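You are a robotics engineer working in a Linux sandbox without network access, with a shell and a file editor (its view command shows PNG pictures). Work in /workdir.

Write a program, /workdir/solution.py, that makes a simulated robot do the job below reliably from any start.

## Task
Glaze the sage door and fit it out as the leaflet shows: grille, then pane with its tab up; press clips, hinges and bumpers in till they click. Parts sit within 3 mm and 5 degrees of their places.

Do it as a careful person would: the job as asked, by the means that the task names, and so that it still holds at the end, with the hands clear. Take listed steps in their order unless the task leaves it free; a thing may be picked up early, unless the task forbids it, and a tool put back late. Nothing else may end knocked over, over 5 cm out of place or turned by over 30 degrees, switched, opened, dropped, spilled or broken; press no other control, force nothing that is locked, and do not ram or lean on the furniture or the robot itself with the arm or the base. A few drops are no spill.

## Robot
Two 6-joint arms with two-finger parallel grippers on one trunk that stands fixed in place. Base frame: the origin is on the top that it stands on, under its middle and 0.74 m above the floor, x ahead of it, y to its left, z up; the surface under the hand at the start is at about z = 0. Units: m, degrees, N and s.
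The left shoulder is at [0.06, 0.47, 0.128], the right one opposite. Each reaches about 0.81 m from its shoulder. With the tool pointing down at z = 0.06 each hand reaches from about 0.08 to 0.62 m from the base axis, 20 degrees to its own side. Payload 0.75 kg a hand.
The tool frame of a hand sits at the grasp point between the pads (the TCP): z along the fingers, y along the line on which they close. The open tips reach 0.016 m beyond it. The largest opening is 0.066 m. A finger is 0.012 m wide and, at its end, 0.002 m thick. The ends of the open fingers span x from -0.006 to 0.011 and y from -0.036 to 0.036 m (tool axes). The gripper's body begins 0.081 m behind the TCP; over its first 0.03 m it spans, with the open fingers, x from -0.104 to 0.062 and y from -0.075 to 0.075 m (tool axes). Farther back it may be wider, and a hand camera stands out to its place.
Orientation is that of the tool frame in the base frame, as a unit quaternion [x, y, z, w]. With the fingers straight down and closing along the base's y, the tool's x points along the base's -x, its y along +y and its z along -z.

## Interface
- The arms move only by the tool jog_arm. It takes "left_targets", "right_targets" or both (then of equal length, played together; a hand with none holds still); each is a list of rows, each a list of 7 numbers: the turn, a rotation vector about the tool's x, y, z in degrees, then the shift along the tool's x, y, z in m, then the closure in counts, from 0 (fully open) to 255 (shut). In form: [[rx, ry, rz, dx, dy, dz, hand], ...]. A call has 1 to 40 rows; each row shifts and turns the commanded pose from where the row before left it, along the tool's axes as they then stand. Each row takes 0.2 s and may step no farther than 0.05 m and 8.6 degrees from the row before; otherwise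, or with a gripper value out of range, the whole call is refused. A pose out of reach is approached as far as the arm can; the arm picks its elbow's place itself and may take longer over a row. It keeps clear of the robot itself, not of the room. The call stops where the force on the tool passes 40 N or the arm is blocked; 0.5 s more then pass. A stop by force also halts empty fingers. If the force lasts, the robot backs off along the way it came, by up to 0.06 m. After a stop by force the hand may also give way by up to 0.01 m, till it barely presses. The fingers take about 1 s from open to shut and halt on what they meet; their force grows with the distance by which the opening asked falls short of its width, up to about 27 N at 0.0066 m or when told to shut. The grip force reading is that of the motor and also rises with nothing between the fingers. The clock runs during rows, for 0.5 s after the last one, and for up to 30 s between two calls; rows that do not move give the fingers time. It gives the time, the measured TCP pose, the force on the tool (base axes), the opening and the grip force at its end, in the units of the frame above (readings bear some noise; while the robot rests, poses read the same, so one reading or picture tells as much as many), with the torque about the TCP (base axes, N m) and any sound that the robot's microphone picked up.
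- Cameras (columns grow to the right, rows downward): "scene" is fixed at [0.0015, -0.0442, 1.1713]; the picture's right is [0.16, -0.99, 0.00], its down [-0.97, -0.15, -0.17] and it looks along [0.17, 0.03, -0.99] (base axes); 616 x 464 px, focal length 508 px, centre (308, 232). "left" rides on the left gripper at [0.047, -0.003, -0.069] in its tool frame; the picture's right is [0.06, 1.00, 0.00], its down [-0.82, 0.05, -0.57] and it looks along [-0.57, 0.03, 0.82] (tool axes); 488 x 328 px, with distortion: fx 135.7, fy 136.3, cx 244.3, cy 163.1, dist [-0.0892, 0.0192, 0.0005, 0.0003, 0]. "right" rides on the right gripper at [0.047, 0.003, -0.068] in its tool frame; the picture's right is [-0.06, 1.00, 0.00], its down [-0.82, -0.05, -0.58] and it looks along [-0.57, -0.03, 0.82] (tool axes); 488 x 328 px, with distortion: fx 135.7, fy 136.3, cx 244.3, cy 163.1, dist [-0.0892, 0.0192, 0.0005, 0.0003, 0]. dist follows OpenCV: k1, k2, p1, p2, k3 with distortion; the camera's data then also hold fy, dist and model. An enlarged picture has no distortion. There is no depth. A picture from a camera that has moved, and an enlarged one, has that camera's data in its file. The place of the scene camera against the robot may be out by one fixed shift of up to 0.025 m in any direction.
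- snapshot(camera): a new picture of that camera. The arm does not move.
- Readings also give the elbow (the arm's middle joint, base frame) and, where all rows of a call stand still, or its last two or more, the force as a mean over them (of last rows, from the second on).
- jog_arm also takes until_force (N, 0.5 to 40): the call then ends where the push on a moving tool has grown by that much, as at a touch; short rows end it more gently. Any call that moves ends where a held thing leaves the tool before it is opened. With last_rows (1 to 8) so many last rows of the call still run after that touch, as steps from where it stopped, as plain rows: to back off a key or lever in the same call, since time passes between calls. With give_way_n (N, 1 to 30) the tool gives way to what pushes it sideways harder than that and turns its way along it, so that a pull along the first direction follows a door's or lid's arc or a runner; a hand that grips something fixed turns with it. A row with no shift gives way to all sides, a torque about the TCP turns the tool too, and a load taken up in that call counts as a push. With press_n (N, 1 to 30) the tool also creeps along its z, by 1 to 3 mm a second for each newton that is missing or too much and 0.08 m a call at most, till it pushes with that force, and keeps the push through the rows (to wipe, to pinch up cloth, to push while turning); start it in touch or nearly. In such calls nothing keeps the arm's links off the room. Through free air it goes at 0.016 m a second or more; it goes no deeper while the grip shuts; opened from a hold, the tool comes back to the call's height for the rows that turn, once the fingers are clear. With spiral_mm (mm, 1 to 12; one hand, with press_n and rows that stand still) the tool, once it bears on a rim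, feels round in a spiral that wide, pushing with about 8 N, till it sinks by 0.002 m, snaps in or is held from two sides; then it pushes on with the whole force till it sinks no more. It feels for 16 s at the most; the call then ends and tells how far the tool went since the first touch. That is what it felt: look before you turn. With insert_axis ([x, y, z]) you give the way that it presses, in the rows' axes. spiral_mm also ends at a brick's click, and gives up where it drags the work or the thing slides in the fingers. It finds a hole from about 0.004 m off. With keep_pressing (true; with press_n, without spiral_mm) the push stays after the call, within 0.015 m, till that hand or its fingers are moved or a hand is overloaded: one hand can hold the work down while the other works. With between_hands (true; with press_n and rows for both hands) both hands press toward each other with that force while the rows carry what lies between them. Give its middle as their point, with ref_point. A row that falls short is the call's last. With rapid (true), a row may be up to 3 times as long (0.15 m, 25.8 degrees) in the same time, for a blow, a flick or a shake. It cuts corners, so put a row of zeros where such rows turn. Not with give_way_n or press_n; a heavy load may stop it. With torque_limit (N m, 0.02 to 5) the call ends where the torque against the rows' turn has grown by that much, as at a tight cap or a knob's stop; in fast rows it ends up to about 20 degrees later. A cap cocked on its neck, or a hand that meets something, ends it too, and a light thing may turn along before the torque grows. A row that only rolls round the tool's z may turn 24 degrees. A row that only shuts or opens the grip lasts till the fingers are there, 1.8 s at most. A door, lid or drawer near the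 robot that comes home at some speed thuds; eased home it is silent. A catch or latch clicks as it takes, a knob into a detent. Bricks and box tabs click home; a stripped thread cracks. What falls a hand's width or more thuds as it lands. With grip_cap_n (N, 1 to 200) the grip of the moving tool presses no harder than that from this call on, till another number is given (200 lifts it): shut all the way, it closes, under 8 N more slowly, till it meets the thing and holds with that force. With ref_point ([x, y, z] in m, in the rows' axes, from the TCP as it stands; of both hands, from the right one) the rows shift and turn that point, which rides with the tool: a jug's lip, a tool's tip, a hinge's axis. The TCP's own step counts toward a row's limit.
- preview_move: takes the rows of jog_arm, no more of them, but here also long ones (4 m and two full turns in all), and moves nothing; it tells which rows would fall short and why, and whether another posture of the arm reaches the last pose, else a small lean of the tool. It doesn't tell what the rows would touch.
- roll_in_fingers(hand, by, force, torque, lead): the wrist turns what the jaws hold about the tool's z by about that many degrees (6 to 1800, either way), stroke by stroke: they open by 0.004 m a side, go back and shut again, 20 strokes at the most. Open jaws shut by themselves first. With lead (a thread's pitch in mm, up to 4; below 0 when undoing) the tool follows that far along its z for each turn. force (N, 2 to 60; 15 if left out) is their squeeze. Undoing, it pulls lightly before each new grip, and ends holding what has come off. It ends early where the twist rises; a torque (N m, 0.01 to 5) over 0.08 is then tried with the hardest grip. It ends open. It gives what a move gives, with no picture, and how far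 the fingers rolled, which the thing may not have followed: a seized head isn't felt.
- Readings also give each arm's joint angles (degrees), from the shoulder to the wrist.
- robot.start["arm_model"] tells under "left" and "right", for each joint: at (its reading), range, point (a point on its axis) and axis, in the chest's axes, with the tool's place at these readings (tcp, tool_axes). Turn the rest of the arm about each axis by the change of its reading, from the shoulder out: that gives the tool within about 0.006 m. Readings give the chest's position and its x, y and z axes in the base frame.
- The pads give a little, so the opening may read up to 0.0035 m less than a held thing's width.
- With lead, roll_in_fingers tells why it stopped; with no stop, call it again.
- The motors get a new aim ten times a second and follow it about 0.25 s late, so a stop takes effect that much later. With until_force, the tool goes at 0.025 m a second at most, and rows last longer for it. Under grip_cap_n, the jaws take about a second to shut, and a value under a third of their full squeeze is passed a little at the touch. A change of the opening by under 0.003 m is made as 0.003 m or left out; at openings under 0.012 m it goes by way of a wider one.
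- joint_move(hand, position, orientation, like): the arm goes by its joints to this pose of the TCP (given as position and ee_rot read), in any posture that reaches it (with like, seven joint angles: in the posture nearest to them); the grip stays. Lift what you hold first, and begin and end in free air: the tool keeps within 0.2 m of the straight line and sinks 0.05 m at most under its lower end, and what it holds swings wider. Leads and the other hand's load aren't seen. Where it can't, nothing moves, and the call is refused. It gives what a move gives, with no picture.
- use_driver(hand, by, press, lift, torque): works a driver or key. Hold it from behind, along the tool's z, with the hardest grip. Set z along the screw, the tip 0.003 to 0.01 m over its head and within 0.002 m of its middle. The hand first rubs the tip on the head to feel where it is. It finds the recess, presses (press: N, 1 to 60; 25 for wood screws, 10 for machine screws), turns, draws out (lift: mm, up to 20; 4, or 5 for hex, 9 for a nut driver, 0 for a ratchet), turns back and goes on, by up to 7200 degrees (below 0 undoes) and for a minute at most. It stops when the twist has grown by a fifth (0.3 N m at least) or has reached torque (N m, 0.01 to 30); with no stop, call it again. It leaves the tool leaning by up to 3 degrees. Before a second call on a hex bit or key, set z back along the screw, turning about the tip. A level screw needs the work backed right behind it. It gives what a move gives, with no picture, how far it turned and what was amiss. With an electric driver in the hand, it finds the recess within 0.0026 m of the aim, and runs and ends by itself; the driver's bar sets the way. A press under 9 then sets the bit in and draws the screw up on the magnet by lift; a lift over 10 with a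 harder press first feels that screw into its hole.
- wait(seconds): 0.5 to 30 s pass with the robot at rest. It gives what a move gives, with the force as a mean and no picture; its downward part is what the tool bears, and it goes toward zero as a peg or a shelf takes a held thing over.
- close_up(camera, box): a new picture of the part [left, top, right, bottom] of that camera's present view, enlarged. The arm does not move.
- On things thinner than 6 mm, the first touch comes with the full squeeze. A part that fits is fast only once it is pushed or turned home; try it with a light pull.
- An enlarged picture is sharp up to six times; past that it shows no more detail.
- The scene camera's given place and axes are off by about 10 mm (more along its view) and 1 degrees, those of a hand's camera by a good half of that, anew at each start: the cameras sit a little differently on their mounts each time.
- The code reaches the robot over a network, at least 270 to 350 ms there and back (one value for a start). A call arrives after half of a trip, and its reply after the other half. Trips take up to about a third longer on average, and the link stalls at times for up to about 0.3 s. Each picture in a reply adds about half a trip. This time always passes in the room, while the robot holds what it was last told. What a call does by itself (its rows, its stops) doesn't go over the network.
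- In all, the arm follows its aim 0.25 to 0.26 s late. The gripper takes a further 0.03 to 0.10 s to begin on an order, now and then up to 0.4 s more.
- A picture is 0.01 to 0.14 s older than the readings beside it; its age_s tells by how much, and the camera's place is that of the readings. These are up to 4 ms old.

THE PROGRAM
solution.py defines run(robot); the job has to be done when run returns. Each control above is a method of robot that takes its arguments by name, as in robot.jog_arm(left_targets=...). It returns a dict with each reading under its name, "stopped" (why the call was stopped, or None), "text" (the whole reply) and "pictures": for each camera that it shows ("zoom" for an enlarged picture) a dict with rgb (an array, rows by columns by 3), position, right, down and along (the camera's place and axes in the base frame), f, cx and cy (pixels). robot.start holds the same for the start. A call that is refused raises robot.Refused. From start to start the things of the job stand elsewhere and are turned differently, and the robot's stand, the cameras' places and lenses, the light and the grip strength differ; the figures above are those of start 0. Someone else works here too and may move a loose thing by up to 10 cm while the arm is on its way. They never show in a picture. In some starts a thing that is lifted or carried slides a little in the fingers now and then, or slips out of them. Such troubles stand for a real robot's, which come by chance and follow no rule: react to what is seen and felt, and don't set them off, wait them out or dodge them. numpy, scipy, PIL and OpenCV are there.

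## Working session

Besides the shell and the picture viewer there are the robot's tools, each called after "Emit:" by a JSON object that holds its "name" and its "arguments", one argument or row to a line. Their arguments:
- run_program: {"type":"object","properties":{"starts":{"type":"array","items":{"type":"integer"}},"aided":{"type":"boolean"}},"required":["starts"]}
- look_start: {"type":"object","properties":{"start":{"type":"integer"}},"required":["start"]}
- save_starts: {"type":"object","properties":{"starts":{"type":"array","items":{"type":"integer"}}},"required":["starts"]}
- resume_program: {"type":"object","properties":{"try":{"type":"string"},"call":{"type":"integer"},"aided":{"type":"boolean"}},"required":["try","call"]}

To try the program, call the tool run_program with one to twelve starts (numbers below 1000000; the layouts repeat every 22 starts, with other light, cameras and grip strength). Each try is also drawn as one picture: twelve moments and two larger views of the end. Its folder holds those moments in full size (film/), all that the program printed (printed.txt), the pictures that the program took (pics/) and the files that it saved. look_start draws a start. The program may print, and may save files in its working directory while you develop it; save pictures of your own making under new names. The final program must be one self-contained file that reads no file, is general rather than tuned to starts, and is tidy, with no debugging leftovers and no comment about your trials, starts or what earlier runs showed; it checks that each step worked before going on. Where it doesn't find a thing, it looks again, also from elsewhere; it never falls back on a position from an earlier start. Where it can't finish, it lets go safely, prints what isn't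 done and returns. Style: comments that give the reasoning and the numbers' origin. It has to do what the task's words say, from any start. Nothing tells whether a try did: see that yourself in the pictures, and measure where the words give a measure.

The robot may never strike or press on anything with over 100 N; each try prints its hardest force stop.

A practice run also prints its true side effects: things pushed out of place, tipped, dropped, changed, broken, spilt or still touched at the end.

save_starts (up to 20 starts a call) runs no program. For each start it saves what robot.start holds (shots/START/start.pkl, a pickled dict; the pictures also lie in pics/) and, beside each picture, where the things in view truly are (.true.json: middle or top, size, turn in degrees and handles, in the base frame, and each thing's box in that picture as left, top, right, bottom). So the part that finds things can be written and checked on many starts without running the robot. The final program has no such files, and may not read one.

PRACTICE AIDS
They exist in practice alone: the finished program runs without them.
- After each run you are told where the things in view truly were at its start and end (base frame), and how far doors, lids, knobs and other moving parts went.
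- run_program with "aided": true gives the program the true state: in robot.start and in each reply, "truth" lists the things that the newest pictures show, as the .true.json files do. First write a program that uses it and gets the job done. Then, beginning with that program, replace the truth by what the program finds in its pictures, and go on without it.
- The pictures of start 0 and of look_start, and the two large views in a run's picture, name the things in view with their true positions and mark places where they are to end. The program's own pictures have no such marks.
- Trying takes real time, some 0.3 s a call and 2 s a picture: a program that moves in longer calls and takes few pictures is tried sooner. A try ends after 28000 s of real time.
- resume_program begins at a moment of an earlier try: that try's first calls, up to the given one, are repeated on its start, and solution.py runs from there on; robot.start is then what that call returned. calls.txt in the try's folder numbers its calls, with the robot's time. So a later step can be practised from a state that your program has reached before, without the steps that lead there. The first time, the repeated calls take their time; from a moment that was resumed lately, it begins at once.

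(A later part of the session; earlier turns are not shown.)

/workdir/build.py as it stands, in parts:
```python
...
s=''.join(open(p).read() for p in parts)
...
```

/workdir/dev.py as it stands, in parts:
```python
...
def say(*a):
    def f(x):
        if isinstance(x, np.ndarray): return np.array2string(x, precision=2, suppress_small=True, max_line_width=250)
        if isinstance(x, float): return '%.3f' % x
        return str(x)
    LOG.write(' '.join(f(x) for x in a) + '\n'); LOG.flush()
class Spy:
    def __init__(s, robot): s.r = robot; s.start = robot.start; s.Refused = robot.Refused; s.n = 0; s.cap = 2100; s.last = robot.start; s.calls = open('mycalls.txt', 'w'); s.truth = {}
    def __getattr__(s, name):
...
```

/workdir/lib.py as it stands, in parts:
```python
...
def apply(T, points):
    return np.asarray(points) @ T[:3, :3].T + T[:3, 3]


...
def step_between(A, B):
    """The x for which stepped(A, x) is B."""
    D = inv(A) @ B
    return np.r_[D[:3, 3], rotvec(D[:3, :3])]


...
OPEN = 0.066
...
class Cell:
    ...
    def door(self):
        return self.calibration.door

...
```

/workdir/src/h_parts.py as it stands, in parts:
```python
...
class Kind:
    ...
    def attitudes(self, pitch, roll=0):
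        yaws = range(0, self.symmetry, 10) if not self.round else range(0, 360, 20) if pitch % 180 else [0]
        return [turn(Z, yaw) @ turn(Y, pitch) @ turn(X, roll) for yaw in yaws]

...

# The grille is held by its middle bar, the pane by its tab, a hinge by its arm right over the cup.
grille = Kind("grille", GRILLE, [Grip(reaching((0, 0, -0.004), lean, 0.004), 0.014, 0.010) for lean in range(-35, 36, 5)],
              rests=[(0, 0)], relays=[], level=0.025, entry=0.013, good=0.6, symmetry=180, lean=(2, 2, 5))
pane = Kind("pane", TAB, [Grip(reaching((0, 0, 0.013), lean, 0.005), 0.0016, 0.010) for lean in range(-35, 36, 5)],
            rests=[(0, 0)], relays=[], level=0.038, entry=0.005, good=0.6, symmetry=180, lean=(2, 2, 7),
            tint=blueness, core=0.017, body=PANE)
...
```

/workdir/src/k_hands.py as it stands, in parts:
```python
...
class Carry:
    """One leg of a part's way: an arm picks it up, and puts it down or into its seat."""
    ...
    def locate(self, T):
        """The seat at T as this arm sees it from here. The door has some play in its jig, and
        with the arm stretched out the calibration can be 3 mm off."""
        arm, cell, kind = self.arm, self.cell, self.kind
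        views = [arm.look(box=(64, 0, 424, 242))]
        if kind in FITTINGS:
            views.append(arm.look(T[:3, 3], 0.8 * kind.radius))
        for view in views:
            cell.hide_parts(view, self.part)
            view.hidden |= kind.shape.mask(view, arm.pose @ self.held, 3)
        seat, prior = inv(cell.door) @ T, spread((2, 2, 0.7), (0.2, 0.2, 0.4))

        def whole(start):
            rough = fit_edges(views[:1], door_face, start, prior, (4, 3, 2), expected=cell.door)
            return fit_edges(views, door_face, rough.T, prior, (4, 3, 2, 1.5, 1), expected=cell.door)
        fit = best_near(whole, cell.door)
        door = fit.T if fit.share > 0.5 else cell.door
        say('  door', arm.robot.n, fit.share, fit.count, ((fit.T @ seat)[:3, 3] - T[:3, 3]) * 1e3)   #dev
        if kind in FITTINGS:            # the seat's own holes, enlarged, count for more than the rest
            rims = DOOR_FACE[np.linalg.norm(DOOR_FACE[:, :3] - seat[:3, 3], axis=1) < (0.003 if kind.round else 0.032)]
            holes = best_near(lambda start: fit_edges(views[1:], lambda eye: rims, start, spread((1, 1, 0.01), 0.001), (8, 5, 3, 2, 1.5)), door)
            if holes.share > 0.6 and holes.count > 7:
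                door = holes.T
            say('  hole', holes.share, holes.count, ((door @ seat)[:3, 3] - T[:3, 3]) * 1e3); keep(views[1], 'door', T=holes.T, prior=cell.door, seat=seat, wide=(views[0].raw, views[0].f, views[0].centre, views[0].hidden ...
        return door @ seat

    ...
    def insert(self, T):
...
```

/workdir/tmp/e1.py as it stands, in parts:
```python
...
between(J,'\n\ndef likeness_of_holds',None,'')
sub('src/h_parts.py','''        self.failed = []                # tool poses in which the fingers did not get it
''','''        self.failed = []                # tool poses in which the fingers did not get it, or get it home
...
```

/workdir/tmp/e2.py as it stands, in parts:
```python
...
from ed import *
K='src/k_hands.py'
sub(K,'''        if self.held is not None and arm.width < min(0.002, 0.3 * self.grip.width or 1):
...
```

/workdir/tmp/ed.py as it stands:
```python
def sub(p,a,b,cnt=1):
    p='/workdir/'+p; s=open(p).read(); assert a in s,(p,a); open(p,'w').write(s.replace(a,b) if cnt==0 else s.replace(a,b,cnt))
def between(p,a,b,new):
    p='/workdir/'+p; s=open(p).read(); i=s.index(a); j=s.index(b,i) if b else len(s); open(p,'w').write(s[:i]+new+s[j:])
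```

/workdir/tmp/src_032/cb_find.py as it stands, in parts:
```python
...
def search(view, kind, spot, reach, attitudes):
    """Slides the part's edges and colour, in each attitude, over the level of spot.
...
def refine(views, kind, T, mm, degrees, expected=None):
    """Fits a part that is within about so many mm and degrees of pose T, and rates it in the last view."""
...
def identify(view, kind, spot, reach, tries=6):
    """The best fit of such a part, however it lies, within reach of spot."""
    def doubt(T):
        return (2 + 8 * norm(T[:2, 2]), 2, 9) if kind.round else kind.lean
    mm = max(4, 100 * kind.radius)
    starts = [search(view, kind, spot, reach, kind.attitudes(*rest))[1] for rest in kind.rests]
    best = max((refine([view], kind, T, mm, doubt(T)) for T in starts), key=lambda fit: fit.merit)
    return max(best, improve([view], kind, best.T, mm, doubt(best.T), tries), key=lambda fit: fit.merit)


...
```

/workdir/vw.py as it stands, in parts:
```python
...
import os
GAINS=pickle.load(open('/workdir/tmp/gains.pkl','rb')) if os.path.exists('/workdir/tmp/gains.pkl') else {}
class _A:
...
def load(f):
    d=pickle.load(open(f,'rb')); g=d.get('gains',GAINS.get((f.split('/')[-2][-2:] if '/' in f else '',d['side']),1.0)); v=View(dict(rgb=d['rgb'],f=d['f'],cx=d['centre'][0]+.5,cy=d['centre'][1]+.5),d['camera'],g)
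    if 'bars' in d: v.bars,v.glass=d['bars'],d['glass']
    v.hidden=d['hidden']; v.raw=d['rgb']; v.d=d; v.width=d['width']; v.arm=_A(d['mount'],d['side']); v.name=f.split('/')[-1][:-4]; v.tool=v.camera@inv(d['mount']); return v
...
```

```bash
cd /workdir && python3 - <<'E'
import sys; sys.path.insert(0,'/workdir/tmp')
from ed import *
sub('src/k_hands.py','(0.003 if kind.round else 0.032)','(0.004 if kind.round else 0.032)')
sub('src/h_parts.py','''rests=[(0, 0)], relays=[], level=0.025, entry=0.013, good=0.6, symmetry=180, lean=(2, 2, 5))''','''rests=PROPPED, relays=[], level=0.025, entry=0.013, good=0.6, symmetry=180, lean=(4, 4, 5))''')
sub('src/h_parts.py','''rests=[(0, 0)], relays=[], level=0.038, entry=0.005, good=0.6, symmetry=180, lean=(2, 2, 7),''','''rests=PROPPED, relays=[], level=0.038, entry=0.005, good=0.6, symmetry=180, lean=(4, 4, 7),''')
sub('src/h_parts.py','''# The grille is held by its middle bar''','''# Grille and pane lie flat, or after a slip with one edge propped on the door.
PROPPED = [(0, 0), (10, 0), (-10, 0), (0, 12), (0, -12), (20, 0), (-20, 0), (0, 24), (0, -24)]
# The grille is held by its middle bar''')
between('src/cb_find.py','''    starts = [search(view''','''    return max(best, improve''','''    best = None
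    for rest in kind.rests if tries or kind.round else kind.rests[:5]:
        T = search(view, kind, spot, reach, kind.attitudes(*rest))[1]
        fit = refine([view], kind, T, mm, doubt(T))
        best = fit if best is None or fit.merit > best.merit else best
        if best.merit > 0.8:
            break
''')
sub('src/cb_find.py','for rest in kind.rests if tries or kind.round else kind.rests[:5]:','for rest in kind.rests:')
E
cat > stress.py <<'E'
# ---- forced drops, to practise the recovery
import random
DROPS = dict(grille=2, pane=2, hinge=4, clip=1, bumper=1)
_pick = Carry.pick
def _pick2(s):
    _pick(s); r = s.arm.robot
    if not hasattr(Spy, 'rng'): Spy.rng = random.Random(int(abs(r.start['right_position'][0]) * 1e4))
    if DROPS[s.kind.name] and (s.kind not in (clip, bumper) or Spy.rng.random() < .3):
        DROPS[s.kind.name] -= 1; Spy.drop = Spy.rng.random()
Carry.pick = _pick2
Spy.drop = None
_get = Spy.__getattr__
def _get2(s, name):
    call = _get(s, name)
    if name != 'jog_arm': return call
    def jog(**k):
        key = next(a for a in k if a.endswith('targets')); rows = k[key]
        if Spy.drop is None or len(rows) < 6: return call(**k)
        n = int(1 + Spy.drop * (len(rows) - 4)); Spy.drop = None
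        w = s.last[key.replace('targets', 'width')]; opened = int(255 * (1 - (w + .012) / OPEN))
        rows = rows[:n] + [r[:6] + [opened] for r in rows[n:n + 2]] + [[0] * 6 + [opened]] * 3
        call(**{key: rows[:40]}); r = call(**{key: [[0] * 6 + [255]]})
        say('DROPPED', s.n, r[key.replace('targets', 'position')], r.get('heard'))
        r['stopped'] = 'stopped in row 1 (x hand): the held thing left the tool; forced'
        return r
    return jog
Spy.__getattr__ = _get2
E
sed -i 's/s.cap = 2100/s.cap = 2600/' dev.py
python3 build.py dev.py stress.py expr.py && python3 - <<'E'
import glob,time
from vw import *
# the widened glazing search on ordinary pictures
for f in sorted(glob.glob('runs/033_start8[0-3]/v*_grille_ex.pkl')+glob.glob('runs/033_start8[0-3]/v*_pane_ex.pkl')):
    v=load(f); k=globals()[f.split('_')[-2]]; T=v.d['T']; t=time.time(); fit=identify(v,k,apply(T,k.middle),.015); x=step_between(T,fit.T)
    print(f[13:],'%.2f'%fit.merit,(x[:3]*1e3).round(1),np.degrees(x[3:]).round(1),'%.1fs'%(time.time()-t))
E
```

```text
t80/v060_pane_ex.pkl 0.99 [-0.  0. -0.] [ 0. -0.  0.] 0.1s
t80/v062_pane_ex.pkl 1.00 [ 0.  0. -0.] [0. 0. 0.] 0.1s
t80/v064_grille_ex.pkl 0.89 [ 0. -0.  0.] [ 0.  0. -0.] 0.1s
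t80/v066_grille_ex.pkl 0.98 [-0. -0.  0.] [-0. -0.  0.] 0.1s
t80/v143_grille_ex.pkl 0.91 [0. 0. 0.] [ 0. -0.  0.] 0.1s
t80/v145_grille_ex.pkl 0.96 [-0.  0.  0.] [ 0. -0.  0.] 0.1s
t80/v168_pane_ex.pkl 0.97 [0. 0. 0.] [ 0.  0. -0.] 0.1s
t80/v170_pane_ex.pkl 0.93 [ 0. -0. -0.] [ 0. -0.  0.] 0.1s
t81/v060_grille_ex.pkl 0.86 [-0.  0. -0.] [-0. -0. -0.] 0.1s
t81/v062_grille_ex.pkl 0.94 [ 0.  0. -0.] [-0.  0. -0.] 0.1s
t81/v066_pane_ex.pkl 0.99 [ 0. -0. -0.] [ 0. -0.  0.] 0.1s
t81/v068_pane_ex.pkl 1.00 [-0. -0.  0.] [0. 0. 0.] 0.1s
t81/v144_grille_ex.pkl 0.87 [-0. -0.  0.] [ 0. -0.  0.] 0.1s
t81/v146_grille_ex.pkl 0.90 [ 0. -0. -0.] [ 0. -0.  0.] 0.1s
t81/v168_pane_ex.pkl 0.99 [ 0. -0. -0.] [0. 0. 0.] 0.1s
t81/v170_pane_ex.pkl 0.95 [ 0. -0. -0.] [-0. -0. -0.] 0.1s
t82/v060_grille_ex.pkl 0.85 [ 0.  0. -0.] [-0.  0. -0.] 0.1s
t82/v062_grille_ex.pkl 0.92 [ 0. -0.  0.] [0. 0. 0.] 0.1s
t82/v066_pane_ex.pkl 1.00 [ 0. -0. -0.] [ 0. -0. -0.] 0.1s
t82/v068_pane_ex.pkl 1.00 [-0. -0.  0.] [-0.  0. -0.] 0.1s
t82/v171_grille_ex.pkl 0.83 [ 0. -0. -0.] [ 0. -0.  0.] 0.1s
t82/v173_grille_ex.pkl 0.89 [ 0. -0. -0.] [-0.  0.  0.] 0.1s
t82/v196_pane_ex.pkl 0.99 [-0.  0.  0.] [0. 0. 0.] 0.1s
t82/v198_pane_ex.pkl 0.93 [-0. -0. -0.] [0. 0. 0.] 0.1s
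t83/v060_grille_ex.pkl 0.87 [ 0. -0.  0.] [ 0.  0. -0.] 0.1s
t83/v062_grille_ex.pkl 0.94 [-0. -0. -0.] [ 0. -0.  0.] 0.1s
t83/v066_pane_ex.pkl 1.00 [ 0.  0. -0.] [ 0.  0. -0.] 0.1s
t83/v068_pane_ex.pkl 1.00 [ 0. -0.  0.] [0. 0. 0.] 0.1s
t83/v169_grille_ex.pkl 0.85 [-0. -0.  0.] [ 0. -0. -0.] 0.1s
t83/v171_grille_ex.pkl 0.90 [0. 0. 0.] [ 0. -0.  0.] 0.1s
t83/v194_pane_ex.pkl 0.99 [ 0. -0. -0.] [-0. -0.  0.] 0.1s
t83/v196_pane_ex.pkl 0.96 [-0.  0.  0.] [-0.  0. -0.] 0.1s
```

Emit:
{"name": "run_program", "arguments": {
  "starts": [78,79,110,111,112,113,114,115,116,117,118,119],
  "aided": true
}}

```text
start 78: the program ran to its end; ended at 2604 s after 995 calls; force stops 0; side effects: none; picture: runs/035_start78/film.png
truly, at the start (base frame, m): glazing grille middle [0.327, 0.308, 0.025], turned -1.0 degrees; acrylic pane middle [0.331, 0.484, 0.036], turned -1.0 degrees; glazing clip middle [0.361, -0.283, 0.018], turned 2.0 degrees; glazing clip middle [0.273, -0.24, 0.009], turned 54.0 degrees; glazing clip middle [0.221, -0.272, 0.018], turned 174.0 degrees; glazing clip middle [0.11, -0.211, 0.009], turned -5.0 degrees; press-in hinge middle [0.465, -0.287, 0.02], turned -107.0 degrees; press-in hinge middle [0.4, -0.506, 0.017], turned -170.0 degrees; stem bumper middle [0.224, -0.397, 0.015], turned 149.0 degrees; stem bumper middle [0.289, -0.451, 0.015], turned -65.0 degrees; sage door middle [0.285, -0.005, 0.04], turned -90.0 degrees; leaflet middle [0.574, 0.084, 0.133], turned -86.0 degrees; fittings board middle [0.331, -0.365, 0.014], turned -99.0 degrees; glazing rest middle [0.329, 0.396, 0.011], turned -91.0 degrees
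truly, at the end (base frame, m): glazing grille middle [0.285, -0.006, 0.041], turned 90.0 degrees; acrylic pane middle [0.285, -0.006, 0.06], turned -90.0 degrees; glazing clip middle [0.364, -0.006, 0.05], turned -141.0 degrees; glazing clip middle [0.285, 0.119, 0.05], turned 105.0 degrees; glazing clip middle [0.284, -0.13, 0.05], turned 176.0 degrees; glazing clip middle [0.205, -0.005, 0.05], turned -50.0 degrees; press-in hinge middle [0.408, 0.094, 0.043], turned -90.0 degrees; press-in hinge middle [0.4, -0.507, 0.017], turned -170.0 degrees; stem bumper middle [0.224, -0.396, 0.016], turned 149.0 degrees; stem bumper middle [0.289, -0.451, 0.016], turned -65.0 degrees; fittings board middle [0.331, -0.365, 0.014], turned -99.0 degrees; glazing rest middle [0.329, 0.396, 0.011], turned -91.0 degrees
Trying again, as the left arm stopped on its way (the arm was blocked).
Trying again, as the left arm stopped on its way (it fell short).
Trying again, as the left arm stopped on its way (it fell short).
Trying again, as the left arm stopped on its way (the held thing left the tool).
Trying again, as the left arm stopped on its way (the held thing left the tool).
Trying again, as the left arm stopped on its way (the held thing left the tool).
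Trying again, as the left arm stopped on its way (the held thing left the tool).
Trying again, as the right arm stopped on its way (the held thing left the tool).
Trying again, as the right arm stopped on its way (the held thing left the tool).
Trying again, as the right arm stopped on its way (the held thing left the tool).
Trying again, as the left arm stopped on its way (the held thing left the tool).
) < 6: return call(**k)
                                                 ~~~~^^^^^
  File "solution.py", line 2109, in call
    if r.get('time', 0) > s.cap: s.cap += 300; raise TimeoutError('dev cap')
                                               ^^^^^^^^^^^^^^^^^^^^^^^^^^^^^
TimeoutError: dev cap

Not in place: hinge, hinge, bumper, bumper 995 calls 391 s cpu

start 79: the program ran to its end; ended at 2612 s after 951 calls; force stops 0; side effects: none; picture: runs/035_start79/film.png
truly, at the start (base frame, m): glazing grille middle [0.362, 0.356, 0.025], turned -3.0 degrees; acrylic pane middle [0.373, 0.532, 0.036], turned -3.0 degrees; glazing clip middle [0.152, -0.261, 0.009], turned 143.0 degrees; glazing clip middle [0.137, -0.078, 0.009], turned 180.0 degrees; glazing clip middle [0.154, -0.196, 0.009], turned 47.0 degrees; glazing clip middle [0.493, -0.333, 0.009], turned 87.0 degrees; press-in hinge middle [0.423, -0.252, 0.027], turned 61.0 degrees; press-in hinge middle [0.318, -0.387, 0.023], turned 46.0 degrees; stem bumper middle [0.107, -0.017, 0.006], turned -37.0 degrees; stem bumper middle [0.266, -0.231, 0.007], turned 44.0 degrees; sage door middle [0.335, 0.045, 0.04], turned -90.0 degrees; fittings board middle [0.345, -0.341, 0.014], turned -70.0 degrees; leaflet middle [0.633, 0.038, 0.133], turned -92.0 degrees
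truly, at the end (base frame, m): glazing grille middle [0.336, 0.045, 0.041], turned -90.0 degrees; acrylic pane middle [0.335, 0.046, 0.06], turned 90.0 degrees; glazing clip middle [0.256, 0.045, 0.05], turned -167.0 degrees; glazing clip middle [0.336, 0.17, 0.05], turned 149.0 degrees; glazing clip middle [0.415, 0.045, 0.05], turned -60.0 degrees; glazing clip middle [0.335, -0.079, 0.05], turned 87.0 degrees; press-in hinge middle [0.423, -0.252, 0.027], turned 61.0 degrees; press-in hinge middle [0.335, -0.082, 0.064], turned -45.0 degrees; stem bumper middle [0.107, -0.017, 0.006], turned -37.0 degrees; stem bumper middle [0.266, -0.231, 0.007], turned 44.0 degrees; glazing rest middle [0.367, 0.444, 0.011], turned -93.0 degrees; fittings board middle [0.345, -0.341, 0.014], turned -70.0 degrees
Trying again, as the left arm stopped on its way (the held thing left the tool).
Trying again, as the left arm stopped on its way (the held thing left the tool).
Trying again, as the left arm stopped on its way (the held thing left the tool).
Trying again, as the left arm stopped on its way (the held thing left the tool).
Trying again, as the right arm stopped on its way (the held thing left the tool).
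Trying again, as the right arm stopped on its way (the held thing left the tool).
Trying again, as the right arm stopped on its way (the held thing left the tool).
) < 6: return call(**k)
                                                 ~~~~^^^^^
  File "solution.py", line 2109, in call
    if r.get('time', 0) > s.cap: s.cap += 300; raise TimeoutError('dev cap')
                                               ^^^^^^^^^^^^^^^^^^^^^^^^^^^^^
TimeoutError: dev cap

Not in place: hinge, hinge, bumper, bumper 951 calls 377 s cpu

start 110: the program ran to its end; ended at 2612 s after 985 calls; force stops 0; side effects: none; picture: runs/035_start110/film.png
truly, at the start (base frame, m): glazing grille middle [0.427, 0.325, 0.025], turned -13.0 degrees; acrylic pane middle [0.468, 0.496, 0.036], turned -13.0 degrees; glazing clip middle [0.406, -0.212, 0.009], turned -149.0 degrees; glazing clip middle [0.358, -0.326, 0.018], turned 125.0 degrees; glazing clip middle [0.144, -0.337, 0.009], turned -29.0 degrees; glazing clip middle [0.276, -0.511, 0.009], turned -132.0 degrees; press-in hinge middle [0.118, -0.236, 0.014], turned -55.0 degrees; press-in hinge middle [0.293, -0.413, 0.023], turned -46.0 degrees; stem bumper middle [0.178, -0.077, 0.006], turned 175.0 degrees; stem bumper middle [0.254, -0.235, 0.015], turned 174.0 degrees; sage door middle [0.335, -0.005, 0.04], turned -90.0 degrees; fittings board middle [0.321, -0.334, 0.014], turned -90.0 degrees; leaflet middle [0.635, -0.132, 0.133], turned -83.0 degrees
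truly, at the end (base frame, m): glazing grille middle [0.335, -0.006, 0.041], turned -90.0 degrees; acrylic pane middle [0.333, -0.005, 0.06], turned 90.0 degrees; glazing clip middle [0.334, 0.119, 0.05], turned -165.0 degrees; glazing clip middle [0.414, -0.006, 0.05], turned -26.0 degrees; glazing clip middle [0.255, -0.006, 0.05], turned -179.0 degrees; glazing clip middle [0.334, -0.13, 0.05], turned -116.0 degrees; press-in hinge middle [0.118, -0.236, 0.014], turned -55.0 degrees; press-in hinge middle [0.5, 0.024, 0.022], turned 168.0 degrees; stem bumper middle [0.178, -0.077, 0.006], turned 175.0 degrees; stem bumper middle [0.254, -0.235, 0.015], turned 174.0 degrees; fittings board middle [0.321, -0.334, 0.014], turned -90.0 degrees
Trying again, as the left arm stopped on its way (the held thing left the tool).
Trying again, as the left arm stopped on its way (the held thing left the tool).
Trying again, as the left arm stopped on its way (the held thing left the tool).
Trying again, as the left arm stopped on its way (the held thing left the tool).
Trying again, as the right arm stopped on its way (the held thing left the tool).
Trying again, as the right arm stopped on its way (the held thing left the tool).
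) < 6: return call(**k)
                                                 ~~~~^^^^^
  File "solution.py", line 2109, in call
    if r.get('time', 0) > s.cap: s.cap += 300; raise TimeoutError('dev cap')
                                               ^^^^^^^^^^^^^^^^^^^^^^^^^^^^^
TimeoutError: dev cap

Not in place: hinge, hinge, bumper, bumper 985 calls 412 s cpu

start 111: the program ran to its end; ended at 1655 s after 713 calls; force stops 0; side effects: none; picture: runs/035_start111/film.png
truly, at the start (base frame, m): glazing grille middle [0.349, 0.414, 0.025], turned -6.0 degrees; acrylic pane middle [0.367, 0.589, 0.036], turned -6.0 degrees; glazing clip middle [0.232, -0.252, 0.018], turned 79.0 degrees; glazing clip middle [0.132, 0.042, 0.009], turned 65.0 degrees; glazing clip middle [0.133, -0.333, 0.009], turned -148.0 degrees; glazing clip middle [0.364, -0.223, 0.018], turned 61.0 degrees; press-in hinge middle [0.439, -0.227, 0.023], turned 160.0 degrees; press-in hinge middle [0.132, -0.064, 0.014], turned 51.0 degrees; stem bumper middle [0.302, -0.342, 0.015], turned -27.0 degrees; stem bumper middle [0.378, -0.383, 0.015], turned -3.0 degrees; sage door middle [0.335, 0.095, 0.04], turned -90.0 degrees; fittings board middle [0.359, -0.275, 0.014], turned -104.0 degrees; leaflet middle [0.642, 0.119, 0.133], turned -85.0 degrees
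truly, at the end (base frame, m): glazing grille middle [0.335, 0.095, 0.041], turned 90.0 degrees; acrylic pane middle [0.336, 0.095, 0.06], turned 90.0 degrees; glazing clip middle [0.415, 0.096, 0.05], turned -88.0 degrees; glazing clip middle [0.256, 0.096, 0.05], turned -10.0 degrees; glazing clip middle [0.336, -0.029, 0.05], turned 17.0 degrees; glazing clip middle [0.335, 0.22, 0.05], turned 61.0 degrees; press-in hinge middle [0.456, 0.196, 0.057], turned -90.0 degrees; press-in hinge middle [0.457, -0.004, 0.057], turned -90.0 degrees; stem bumper middle [0.232, 0.244, 0.051], turned 41.0 degrees; stem bumper middle [0.233, -0.052, 0.051], turned -58.0 degrees; glazing rest middle [0.358, 0.501, 0.011], turned -96.0 degrees; fittings board middle [0.359, -0.275, 0.014], turned -104.0 degrees; sage door middle [0.335, 0.096, 0.04], turned -90.0 degrees
Trying again, as the left arm stopped on its way (the held thing left the tool).
Trying again, as the left arm stopped on its way (the held thing left the tool).
Trying again, as the left arm stopped on its way (the held thing left the tool).
Trying again, as the left arm stopped on its way (the held thing left the tool).
Trying again, as the left arm stopped on its way (the held thing left the tool).
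Trying again, as the right arm stopped on its way (the held thing left the tool).
Trying again, as the left arm stopped on its way (the held thing left the tool).
Trying again, as the left arm stopped on its way (the held thing left the tool).
Trying again, as the left arm stopped on its way (the held thing left the tool).
All parts are in place. 713 calls 235 s cpu

start 112: the program ran to its end; ended at 2605 s after 957 calls; force stops 0; side effects: none; picture: runs/035_start112/film.png
truly, at the start (base frame, m): glazing grille middle [0.291, 0.311, 0.025], turned -6.0 degrees; acrylic pane middle [0.308, 0.486, 0.036], turned -6.0 degrees; glazing clip middle [0.263, -0.275, 0.018], turned 104.0 degrees; glazing clip middle [0.121, -0.058, 0.009], turned 164.0 degrees; glazing clip middle [0.462, -0.412, 0.009], turned -5.0 degrees; glazing clip middle [0.133, -0.285, 0.009], turned -139.0 degrees; press-in hinge middle [0.359, -0.274, 0.023], turned 152.0 degrees; press-in hinge middle [0.254, -0.408, 0.023], turned -3.0 degrees; stem bumper middle [0.368, 0.005, 0.018], turned 40.0 degrees; stem bumper middle [0.325, -0.502, 0.006], turned -93.0 degrees; sage door middle [0.335, -0.005, 0.04], turned -90.0 degrees; fittings board middle [0.315, -0.34, 0.014], turned -90.0 degrees; leaflet middle [0.634, 0.055, 0.133], turned -83.0 degrees; glazing rest middle [0.3, 0.398, 0.011], turned -96.0 degrees
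truly, at the end (base frame, m): glazing grille middle [0.336, -0.005, 0.041], turned -90.0 degrees; acrylic pane middle [0.335, -0.005, 0.06], turned -90.0 degrees; glazing clip middle [0.335, -0.129, 0.05], turned 99.0 degrees; glazing clip middle [0.256, -0.005, 0.05], turned 88.0 degrees; glazing clip middle [0.415, -0.005, 0.05], turned -109.0 degrees; glazing clip middle [0.335, 0.12, 0.05], turned 116.0 degrees; press-in hinge middle [0.294, 0.101, 0.067], turned 87.0 degrees; press-in hinge middle [0.254, -0.408, 0.023], turned -3.0 degrees; stem bumper middle [0.275, 0.087, 0.019], turned 9.0 degrees; stem bumper middle [0.325, -0.502, 0.006], turned -93.0 degrees; glazing rest middle [0.3, 0.398, 0.011], turned -96.0 degrees; sage door middle [0.335, -0.005, 0.04], turned -90.0 degrees; fittings board middle [0.315, -0.34, 0.014], turned -90.0 degrees
Trying again, as the left arm stopped on its way (the held thing left the tool).
Trying again, as the left arm stopped on its way (the held thing left the tool).
Trying again, as the left arm stopped on its way (the held thing left the tool).
Trying again, as the right arm stopped on its way (the held thing left the tool).
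Trying again, as the right arm stopped on its way (the held thing left the tool).
Trying again, as the right arm stopped on its way (the held thing left the tool).
) < 6: return call(**k)
                                                 ~~~~^^^^^
  File "solution.py", line 2109, in call
    if r.get('time', 0) > s.cap: s.cap += 300; raise TimeoutError('dev cap')
                                               ^^^^^^^^^^^^^^^^^^^^^^^^^^^^^
TimeoutError: dev cap

Not in place: hinge, hinge, bumper, bumper 957 calls 366 s cpu

start 113: the program ran to its end; ended at 1946 s after 819 calls; force stops 0; side effects: none; picture: runs/035_start113/film.png
truly, at the start (base frame, m): glazing grille middle [0.383, 0.417, 0.025], turned 11.0 degrees; acrylic pane middle [0.349, 0.59, 0.036], turned 11.0 degrees; glazing clip middle [0.203, -0.406, 0.009], turned 45.0 degrees; glazing clip middle [0.14, -0.248, 0.009], turned -102.0 degrees; glazing clip middle [0.357, -0.119, 0.009], turned 51.0 degrees; glazing clip middle [0.424, -0.265, 0.018], turned 60.0 degrees; press-in hinge middle [0.333, -0.319, 0.023], turned -117.0 degrees; press-in hinge middle [0.155, -0.157, 0.015], turned 88.0 degrees; sage door middle [0.335, 0.095, 0.04], turned -90.0 degrees; fittings board middle [0.315, -0.24, 0.014], turned -90.0 degrees; leaflet middle [0.643, 0.154, 0.133], turned -88.0 degrees
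truly, at the end (base frame, m): glazing grille middle [0.336, 0.094, 0.041], turned -90.0 degrees; acrylic pane middle [0.336, 0.094, 0.06], turned 90.0 degrees; glazing clip middle [0.335, -0.03, 0.05], turned -105.0 degrees; glazing clip middle [0.335, 0.219, 0.05], turned 167.0 degrees; glazing clip middle [0.255, 0.095, 0.05], turned -142.0 degrees; glazing clip middle [0.414, 0.095, 0.05], turned 126.0 degrees; press-in hinge middle [0.456, -0.005, 0.057], turned -90.0 degrees; press-in hinge middle [0.456, 0.195, 0.057], turned -90.0 degrees; stem bumper middle [0.232, -0.053, 0.051], turned 37.0 degrees; glazing rest middle [0.366, 0.504, 0.011], turned -79.0 degrees; fittings board middle [0.315, -0.241, 0.014], turned -90.0 degrees; sage door middle [0.335, 0.095, 0.04], turned -90.0 degrees
Trying again, as the left arm stopped on its way (the held thing left the tool).
Trying again, as the left arm stopped on its way (the held thing left the tool).
Trying again, as the left arm stopped on its way (the held thing left the tool).
Trying again, as the left arm stopped on its way (the held thing left the tool).
Trying again, as the right arm stopped on its way (the held thing left the tool).
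Trying again, as the right arm stopped on its way (the held thing left the tool).
Trying again, as the left arm stopped on its way (the held thing left the tool).
Trying again, as something keeps the fingers from the hinge.
Trying again, as the right arm stopped on its way (the held thing left the tool).
Trying again, as the left arm stopped on its way (the held thing left the tool).
All parts are in place. 819 calls 270 s cpu

start 114: the program ran to its end; ended at 2606 s after 983 calls; force stops 0; side effects: none; picture: runs/035_start114/film.png
truly, at the start (base frame, m): glazing grille middle [0.32, 0.485, 0.025], turned -1.0 degrees; acrylic pane middle [0.323, 0.661, 0.036], turned -1.0 degrees; glazing clip middle [0.078, -0.057, 0.009], turned -137.0 degrees; glazing clip middle [0.084, -0.123, 0.009], turned 169.0 degrees; glazing clip middle [0.091, -0.228, 0.009], turned -116.0 degrees; glazing clip middle [0.18, -0.198, 0.018], turned 108.0 degrees; press-in hinge middle [0.217, -0.409, 0.014], turned 134.0 degrees; press-in hinge middle [0.466, -0.143, 0.014], turned 6.0 degrees; sage door middle [0.285, 0.145, 0.04], turned -90.0 degrees; fittings board middle [0.265, -0.19, 0.014], turned -90.0 degrees; leaflet middle [0.581, 0.189, 0.133], turned -93.0 degrees
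truly, at the end (base frame, m): glazing grille middle [0.286, 0.144, 0.041], turned 90.0 degrees; acrylic pane middle [0.285, 0.144, 0.06], turned -90.0 degrees; glazing clip middle [0.206, 0.145, 0.05], turned -167.0 degrees; glazing clip middle [0.365, 0.145, 0.05], turned 96.0 degrees; glazing clip middle [0.285, 0.021, 0.05], turned -27.0 degrees; press-in hinge middle [0.28, 0.023, 0.064], turned -49.0 degrees; press-in hinge middle [0.459, 0.232, 0.017], turned -36.0 degrees; sage door middle [0.285, 0.145, 0.04], turned -90.0 degrees; glazing rest middle [0.322, 0.573, 0.011], turned -91.0 degrees; leaflet middle [0.581, 0.189, 0.133], turned -93.0 degrees; fittings board middle [0.265, -0.19, 0.014], turned -90.0 degrees
Trying again, as the left arm stopped on its way (the held thing left the tool).
Trying again, as the left arm stopped on its way (the held thing left the tool).
Trying again, as the left arm stopped on its way (the held thing left the tool).
Trying again, as the left arm stopped on its way (the held thing left the tool).
Trying again, as something keeps the fingers from the clip.
Trying again, as the right arm stopped on its way (the held thing left the tool).
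Trying again, as the right arm stopped on its way (the held thing left the tool).
Trying again, as the left arm stopped on its way (the held thing left the tool).
Trying again, as the right arm stopped on its way (the held thing left the tool).
) < 6: return call(**k)
                                                 ~~~~^^^^^
  File "solution.py", line 2109, in call
    if r.get('time', 0) > s.cap: s.cap += 300; raise TimeoutError('dev cap')
                                               ^^^^^^^^^^^^^^^^^^^^^^^^^^^^^
TimeoutError: dev cap

Not in place: hinge, hinge, bumper, bumper 983 calls 392 s cpu

start 115: the program ran to its end; ended at 2607 s after 978 calls; force stops 0; side effects: none; picture: runs/035_start115/film.png
truly, at the start (base frame, m): glazing grille middle [0.355, 0.447, 0.025], turned 25.0 degrees; acrylic pane middle [0.28, 0.606, 0.036], turned 25.0 degrees; glazing clip middle [0.137, -0.048, 0.009], turned 48.0 degrees; glazing clip middle [0.133, -0.272, 0.009], turned 83.0 degrees; glazing clip middle [0.127, -0.317, 0.009], turned 31.0 degrees; glazing clip middle [0.117, -0.203, 0.009], turned 65.0 degrees; press-in hinge middle [0.468, -0.181, 0.015], turned -141.0 degrees; press-in hinge middle [0.258, -0.384, 0.016], turned -86.0 degrees; stem bumper middle [0.314, -0.351, 0.015], turned 89.0 degrees; sage door middle [0.335, 0.095, 0.04], turned -90.0 degrees; fittings board middle [0.318, -0.256, 0.014], turned -84.0 degrees; leaflet middle [0.642, -0.013, 0.133], turned -88.0 degrees
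truly, at the end (base frame, m): glazing grille middle [0.335, 0.094, 0.041], turned -90.0 degrees; acrylic pane middle [0.335, 0.095, 0.06], turned 90.0 degrees; glazing clip middle [0.255, 0.094, 0.05], turned 28.0 degrees; glazing clip middle [0.334, -0.03, 0.05], turned 83.0 degrees; glazing clip middle [0.335, 0.219, 0.05], turned -178.0 degrees; glazing clip middle [0.414, 0.094, 0.05], turned -39.0 degrees; press-in hinge middle [0.369, -0.047, 0.067], turned -65.0 degrees; press-in hinge middle [0.258, -0.384, 0.016], turned -86.0 degrees; stem bumper middle [0.314, -0.351, 0.016], turned 90.0 degrees; fittings board middle [0.318, -0.256, 0.014], turned -84.0 degrees; glazing rest middle [0.318, 0.527, 0.011], turned -65.0 degrees
Trying again, as the left arm stopped on its way (the held thing left the tool).
Trying again, as the left arm stopped on its way (the held thing left the tool).
Trying again, as the left arm stopped on its way (the held thing left the tool).
Trying again, as the left arm stopped on its way (the held thing left the tool).
Trying again, as the right arm stopped on its way (the held thing left the tool).
Trying again, as the right arm stopped on its way (the held thing left the tool).
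Trying again, as the right arm stopped on its way (the held thing left the tool).
Trying again, as the right arm can't reach along that line.
Trying again, as the right arm stopped on its way (the held thing left the tool).
) < 6: return call(**k)
                                                 ~~~~^^^^^
  File "solution.py", line 2109, in call
    if r.get('time', 0) > s.cap: s.cap += 300; raise TimeoutError('dev cap')
                                               ^^^^^^^^^^^^^^^^^^^^^^^^^^^^^
TimeoutError: dev cap

Not in place: hinge, hinge, bumper, bumper 978 calls 473 s cpu

start 116: the program ran to its end; ended at 1524 s after 710 calls; force stops 0; side effects: none; picture: runs/035_start116/film.png
truly, at the start (base frame, m): glazing grille middle [0.351, 0.322, 0.025], turned 6.0 degrees; acrylic pane middle [0.334, 0.497, 0.036], turned 6.0 degrees; glazing clip middle [0.353, -0.456, 0.009], turned 113.0 degrees; glazing clip middle [0.141, -0.339, 0.009], turned 26.0 degrees; glazing clip middle [0.3, -0.237, 0.018], turned -14.0 degrees; glazing clip middle [0.225, -0.479, 0.009], turned -80.0 degrees; press-in hinge middle [0.45, -0.351, 0.016], turned 105.0 degrees; press-in hinge middle [0.098, -0.174, 0.014], turned -163.0 degrees; stem bumper middle [0.353, -0.112, 0.018], turned 114.0 degrees; stem bumper middle [0.027, -0.217, 0.006], turned 123.0 degrees; fittings board middle [0.315, -0.34, 0.014], turned -90.0 degrees; glazing rest middle [0.342, 0.409, 0.011], turned -84.0 degrees; sage door middle [0.335, -0.005, 0.04], turned -90.0 degrees; leaflet middle [0.64, -0.051, 0.133], turned -83.0 degrees
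truly, at the end (base frame, m): glazing grille middle [0.336, -0.005, 0.041], turned 90.0 degrees; acrylic pane middle [0.335, -0.004, 0.06], turned -90.0 degrees; glazing clip middle [0.335, 0.12, 0.05], turned -138.0 degrees; glazing clip middle [0.256, -0.005, 0.05], turned -139.0 degrees; glazing clip middle [0.415, -0.005, 0.05], turned -163.0 degrees; glazing clip middle [0.335, -0.129, 0.05], turned -80.0 degrees; press-in hinge middle [0.456, 0.095, 0.057], turned -90.0 degrees; press-in hinge middle [0.456, -0.105, 0.057], turned -90.0 degrees; stem bumper middle [0.232, 0.143, 0.051], turned -84.0 degrees; stem bumper middle [0.232, -0.153, 0.051], turned -99.0 degrees; glazing rest middle [0.342, 0.409, 0.011], turned -84.0 degrees; fittings board middle [0.315, -0.34, 0.014], turned -90.0 degrees
Trying again, as the left arm stopped on its way (the held thing left the tool).
Trying again, as the left arm stopped on its way (the held thing left the tool).
Trying again, as the left arm stopped on its way (the held thing left the tool).
Trying again, as the left arm stopped on its way (the held thing left the tool).
Trying again, as the right arm stopped on its way (the held thing left the tool).
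Trying again, as the right arm stopped on its way (the held thing left the tool).
Trying again, as the left arm stopped on its way (the held thing left the tool).
Trying again, as the left arm stopped on its way (the held thing left the tool).
Trying again, as the left arm stopped on its way (the held thing left the tool).
All parts are in place. 710 calls 151 s cpu

start 117: the program ran to its end; ended at 2606 s after 943 calls; force stops 0; side effects: none; picture: runs/035_start117/film.png
truly, at the start (base frame, m): glazing grille middle [0.404, 0.428, 0.025], turned 16.0 degrees; acrylic pane middle [0.355, 0.597, 0.036], turned 16.0 degrees; glazing clip middle [0.131, -0.279, 0.009], turned 54.0 degrees; glazing clip middle [0.463, -0.133, 0.009], turned 9.0 degrees; glazing clip middle [0.347, -0.258, 0.018], turned 165.0 degrees; glazing clip middle [0.163, -0.354, 0.009], turned -158.0 degrees; press-in hinge middle [0.157, -0.153, 0.016], turned -133.0 degrees; press-in hinge middle [0.441, -0.279, 0.023], turned 101.0 degrees; stem bumper middle [0.351, -0.402, 0.006], turned -128.0 degrees; glazing rest middle [0.38, 0.512, 0.011], turned -74.0 degrees; fittings board middle [0.315, -0.24, 0.014], turned -90.0 degrees; sage door middle [0.335, 0.095, 0.04], turned -90.0 degrees
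truly, at the end (base frame, m): glazing grille middle [0.336, 0.095, 0.041], turned -90.0 degrees; acrylic pane middle [0.337, 0.095, 0.06], turned 90.0 degrees; glazing clip middle [0.336, 0.22, 0.05], turned -86.0 degrees; glazing clip middle [0.415, 0.095, 0.05], turned 68.0 degrees; glazing clip middle [0.256, 0.095, 0.05], turned -29.0 degrees; glazing clip middle [0.335, -0.029, 0.05], turned 21.0 degrees; press-in hinge middle [0.172, -0.099, 0.019], turned 61.0 degrees; leaflet middle [0.625, 0.049, 0.133], turned -87.0 degrees; sage door middle [0.336, 0.095, 0.04], turned -90.0 degrees; glazing rest middle [0.38, 0.512, 0.011], turned -74.0 degrees; fittings board middle [0.314, -0.242, 0.014], turned -90.0 degrees
Trying again, as the left arm stopped on its way (the held thing left the tool).
Trying again, as the left arm stopped on its way (the held thing left the tool).
Trying again, as the left arm stopped on its way (the held thing left the tool).
Trying again, as the left arm stopped on its way (the held thing left the tool).
Trying again, as the right arm stopped on its way (the held thing left the tool).
Trying again, as something keeps the fingers from the clip.
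Trying again, as something keeps the fingers from the clip.
Trying again, as the right arm stopped on its way (the held thing left the tool).
) < 6: return call(**k)
                                                 ~~~~^^^^^
  File "solution.py", line 2109, in call
    if r.get('time', 0) > s.cap: s.cap += 300; raise TimeoutError('dev cap')
                                               ^^^^^^^^^^^^^^^^^^^^^^^^^^^^^
TimeoutError: dev cap

Not in place: hinge, hinge, bumper, bumper 943 calls 434 s cpu

start 118: the program ran to its end; ended at 2610 s after 956 calls; force stops 0; side effects: none; picture: runs/035_start118/film.png
truly, at the start (base frame, m): glazing grille middle [0.238, 0.218, 0.025], turned -18.0 degrees; acrylic pane middle [0.291, 0.386, 0.036], turned -18.0 degrees; glazing clip middle [0.117, -0.151, 0.009], turned -121.0 degrees; glazing clip middle [0.189, -0.317, 0.009], turned -21.0 degrees; glazing clip middle [0.311, -0.557, 0.009], turned 113.0 degrees; glazing clip middle [0.223, -0.603, 0.009], turned 30.0 degrees; press-in hinge middle [0.033, -0.291, 0.014], turned 54.0 degrees; press-in hinge middle [0.386, -0.482, 0.023], turned -178.0 degrees; stem bumper middle [0.232, -0.361, 0.015], turned 170.0 degrees; stem bumper middle [0.482, -0.481, 0.006], turned 15.0 degrees; glazing rest middle [0.264, 0.302, 0.011], turned -108.0 degrees; fittings board middle [0.315, -0.44, 0.014], turned -90.0 degrees; sage door middle [0.335, -0.105, 0.04], turned -90.0 degrees
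truly, at the end (base frame, m): glazing grille middle [0.334, -0.106, 0.041], turned 90.0 degrees; acrylic pane middle [0.335, -0.106, 0.06], turned -90.0 degrees; glazing clip middle [0.255, -0.106, 0.05], turned -76.0 degrees; glazing clip middle [0.334, 0.019, 0.05], turned 159.0 degrees; glazing clip middle [0.414, -0.105, 0.05], turned 114.0 degrees; glazing clip middle [0.335, -0.23, 0.05], turned 31.0 degrees; press-in hinge middle [0.033, -0.291, 0.014], turned 54.0 degrees; press-in hinge middle [0.497, -0.032, 0.024], turned -99.0 degrees; stem bumper middle [0.232, -0.361, 0.015], turned 170.0 degrees; stem bumper middle [0.482, -0.481, 0.006], turned 15.0 degrees; glazing rest middle [0.264, 0.302, 0.011], turned -108.0 degrees; sage door middle [0.335, -0.105, 0.04], turned -90.0 degrees; fittings board middle [0.315, -0.44, 0.014], turned -90.0 degrees
Trying again, as the left arm stopped on its way (the held thing left the tool).
Trying again, as the left arm stopped on its way (the held thing left the tool).
Trying again, as the left arm stopped on its way (the held thing left the tool).
Trying again, as the left arm stopped on its way (the held thing left the tool).
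Trying again, as the right arm stopped on its way (the held thing left the tool).
Trying again, as the right arm stopped on its way (the held thing left the tool).
Trying again, as the right arm stopped on its way (the held thing left the tool).
Trying again, as the left arm stopped on its way (the arm was blocked (hand on something outside)).
) < 6: return call(**k)
                                                 ~~~~^^^^^
  File "solution.py", line 2109, in call
    if r.get('time', 0) > s.cap: s.cap += 300; raise TimeoutError('dev cap')
                                               ^^^^^^^^^^^^^^^^^^^^^^^^^^^^^
TimeoutError: dev cap

Not in place: hinge, hinge, bumper, bumper 956 calls 380 s cpu

start 119: the program ran to its end; ended at 1152 s after 464 calls; force stops 0; side effects: none; picture: runs/035_start119/film.png
truly, at the start (base frame, m): glazing grille middle [0.319, 0.396, 0.025], turned -18.0 degrees; acrylic pane middle [0.373, 0.563, 0.036], turned -18.0 degrees; glazing clip middle [0.462, -0.225, 0.009], turned -4.0 degrees; glazing clip middle [0.156, -0.203, 0.009], turned 61.0 degrees; glazing clip middle [0.304, -0.408, 0.009], turned 23.0 degrees; glazing clip middle [0.153, -0.156, 0.009], turned -123.0 degrees; press-in hinge middle [0.37, -0.395, 0.016], turned 0.0 degrees; press-in hinge middle [0.481, -0.362, 0.014], turned -76.0 degrees; stem bumper middle [0.062, -0.173, 0.006], turned -53.0 degrees; stem bumper middle [0.31, -0.243, 0.016], turned -70.0 degrees; sage door middle [0.335, 0.045, 0.04], turned -90.0 degrees; fittings board middle [0.315, -0.29, 0.014], turned -90.0 degrees; leaflet middle [0.613, 0.057, 0.133], turned -90.0 degrees
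truly, at the end (base frame, m): glazing grille middle [0.335, 0.045, 0.041], turned 90.0 degrees; acrylic pane middle [0.336, 0.045, 0.06], turned -90.0 degrees; glazing clip middle [0.462, -0.225, 0.009], turned -4.0 degrees; glazing clip middle [0.068, -0.181, 0.012], turned 68.0 degrees; glazing clip middle [0.304, -0.408, 0.009], turned 23.0 degrees; glazing clip middle [0.153, -0.156, 0.009], turned -123.0 degrees; press-in hinge middle [0.37, -0.395, 0.016], turned 0.0 degrees; press-in hinge middle [0.481, -0.362, 0.014], turned -76.0 degrees; stem bumper middle [0.052, -0.18, 0.007], turned -140.0 degrees; stem bumper middle [0.31, -0.243, 0.016], turned -70.0 degrees; glazing rest middle [0.346, 0.48, 0.011], turned -108.0 degrees; fittings board middle [0.315, -0.29, 0.014], turned -90.0 degrees
Trying again, as the left arm stopped on its way (the held thing left the tool).
Trying again, as the left arm stopped on its way (the held thing left the tool).
Trying again, as the left arm stopped on its way (the held thing left the tool).
Trying again, as the left arm stopped on its way (the held thing left the tool).
Trying again, as the right arm stopped on its way (the held thing left the tool).
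    step(*arguments)
    ~~~~^^^^^^^^^^^^
  File "solution.py", line 2037, in advance
    self.find([kind], self.lost)
    ~~~~~~~~~^^^^^^^^^^^^^^^^^^^
  File "solution.py", line 1563, in find
    raise DeadEnd(f"a {kind.name} is nowhere to be seen")
<run_path>.DeadEnd: a clip is nowhere to be seen

Not in place: clip, clip, clip, clip, hinge, hinge, bumper, bumper 464 calls 62 s cpu
```

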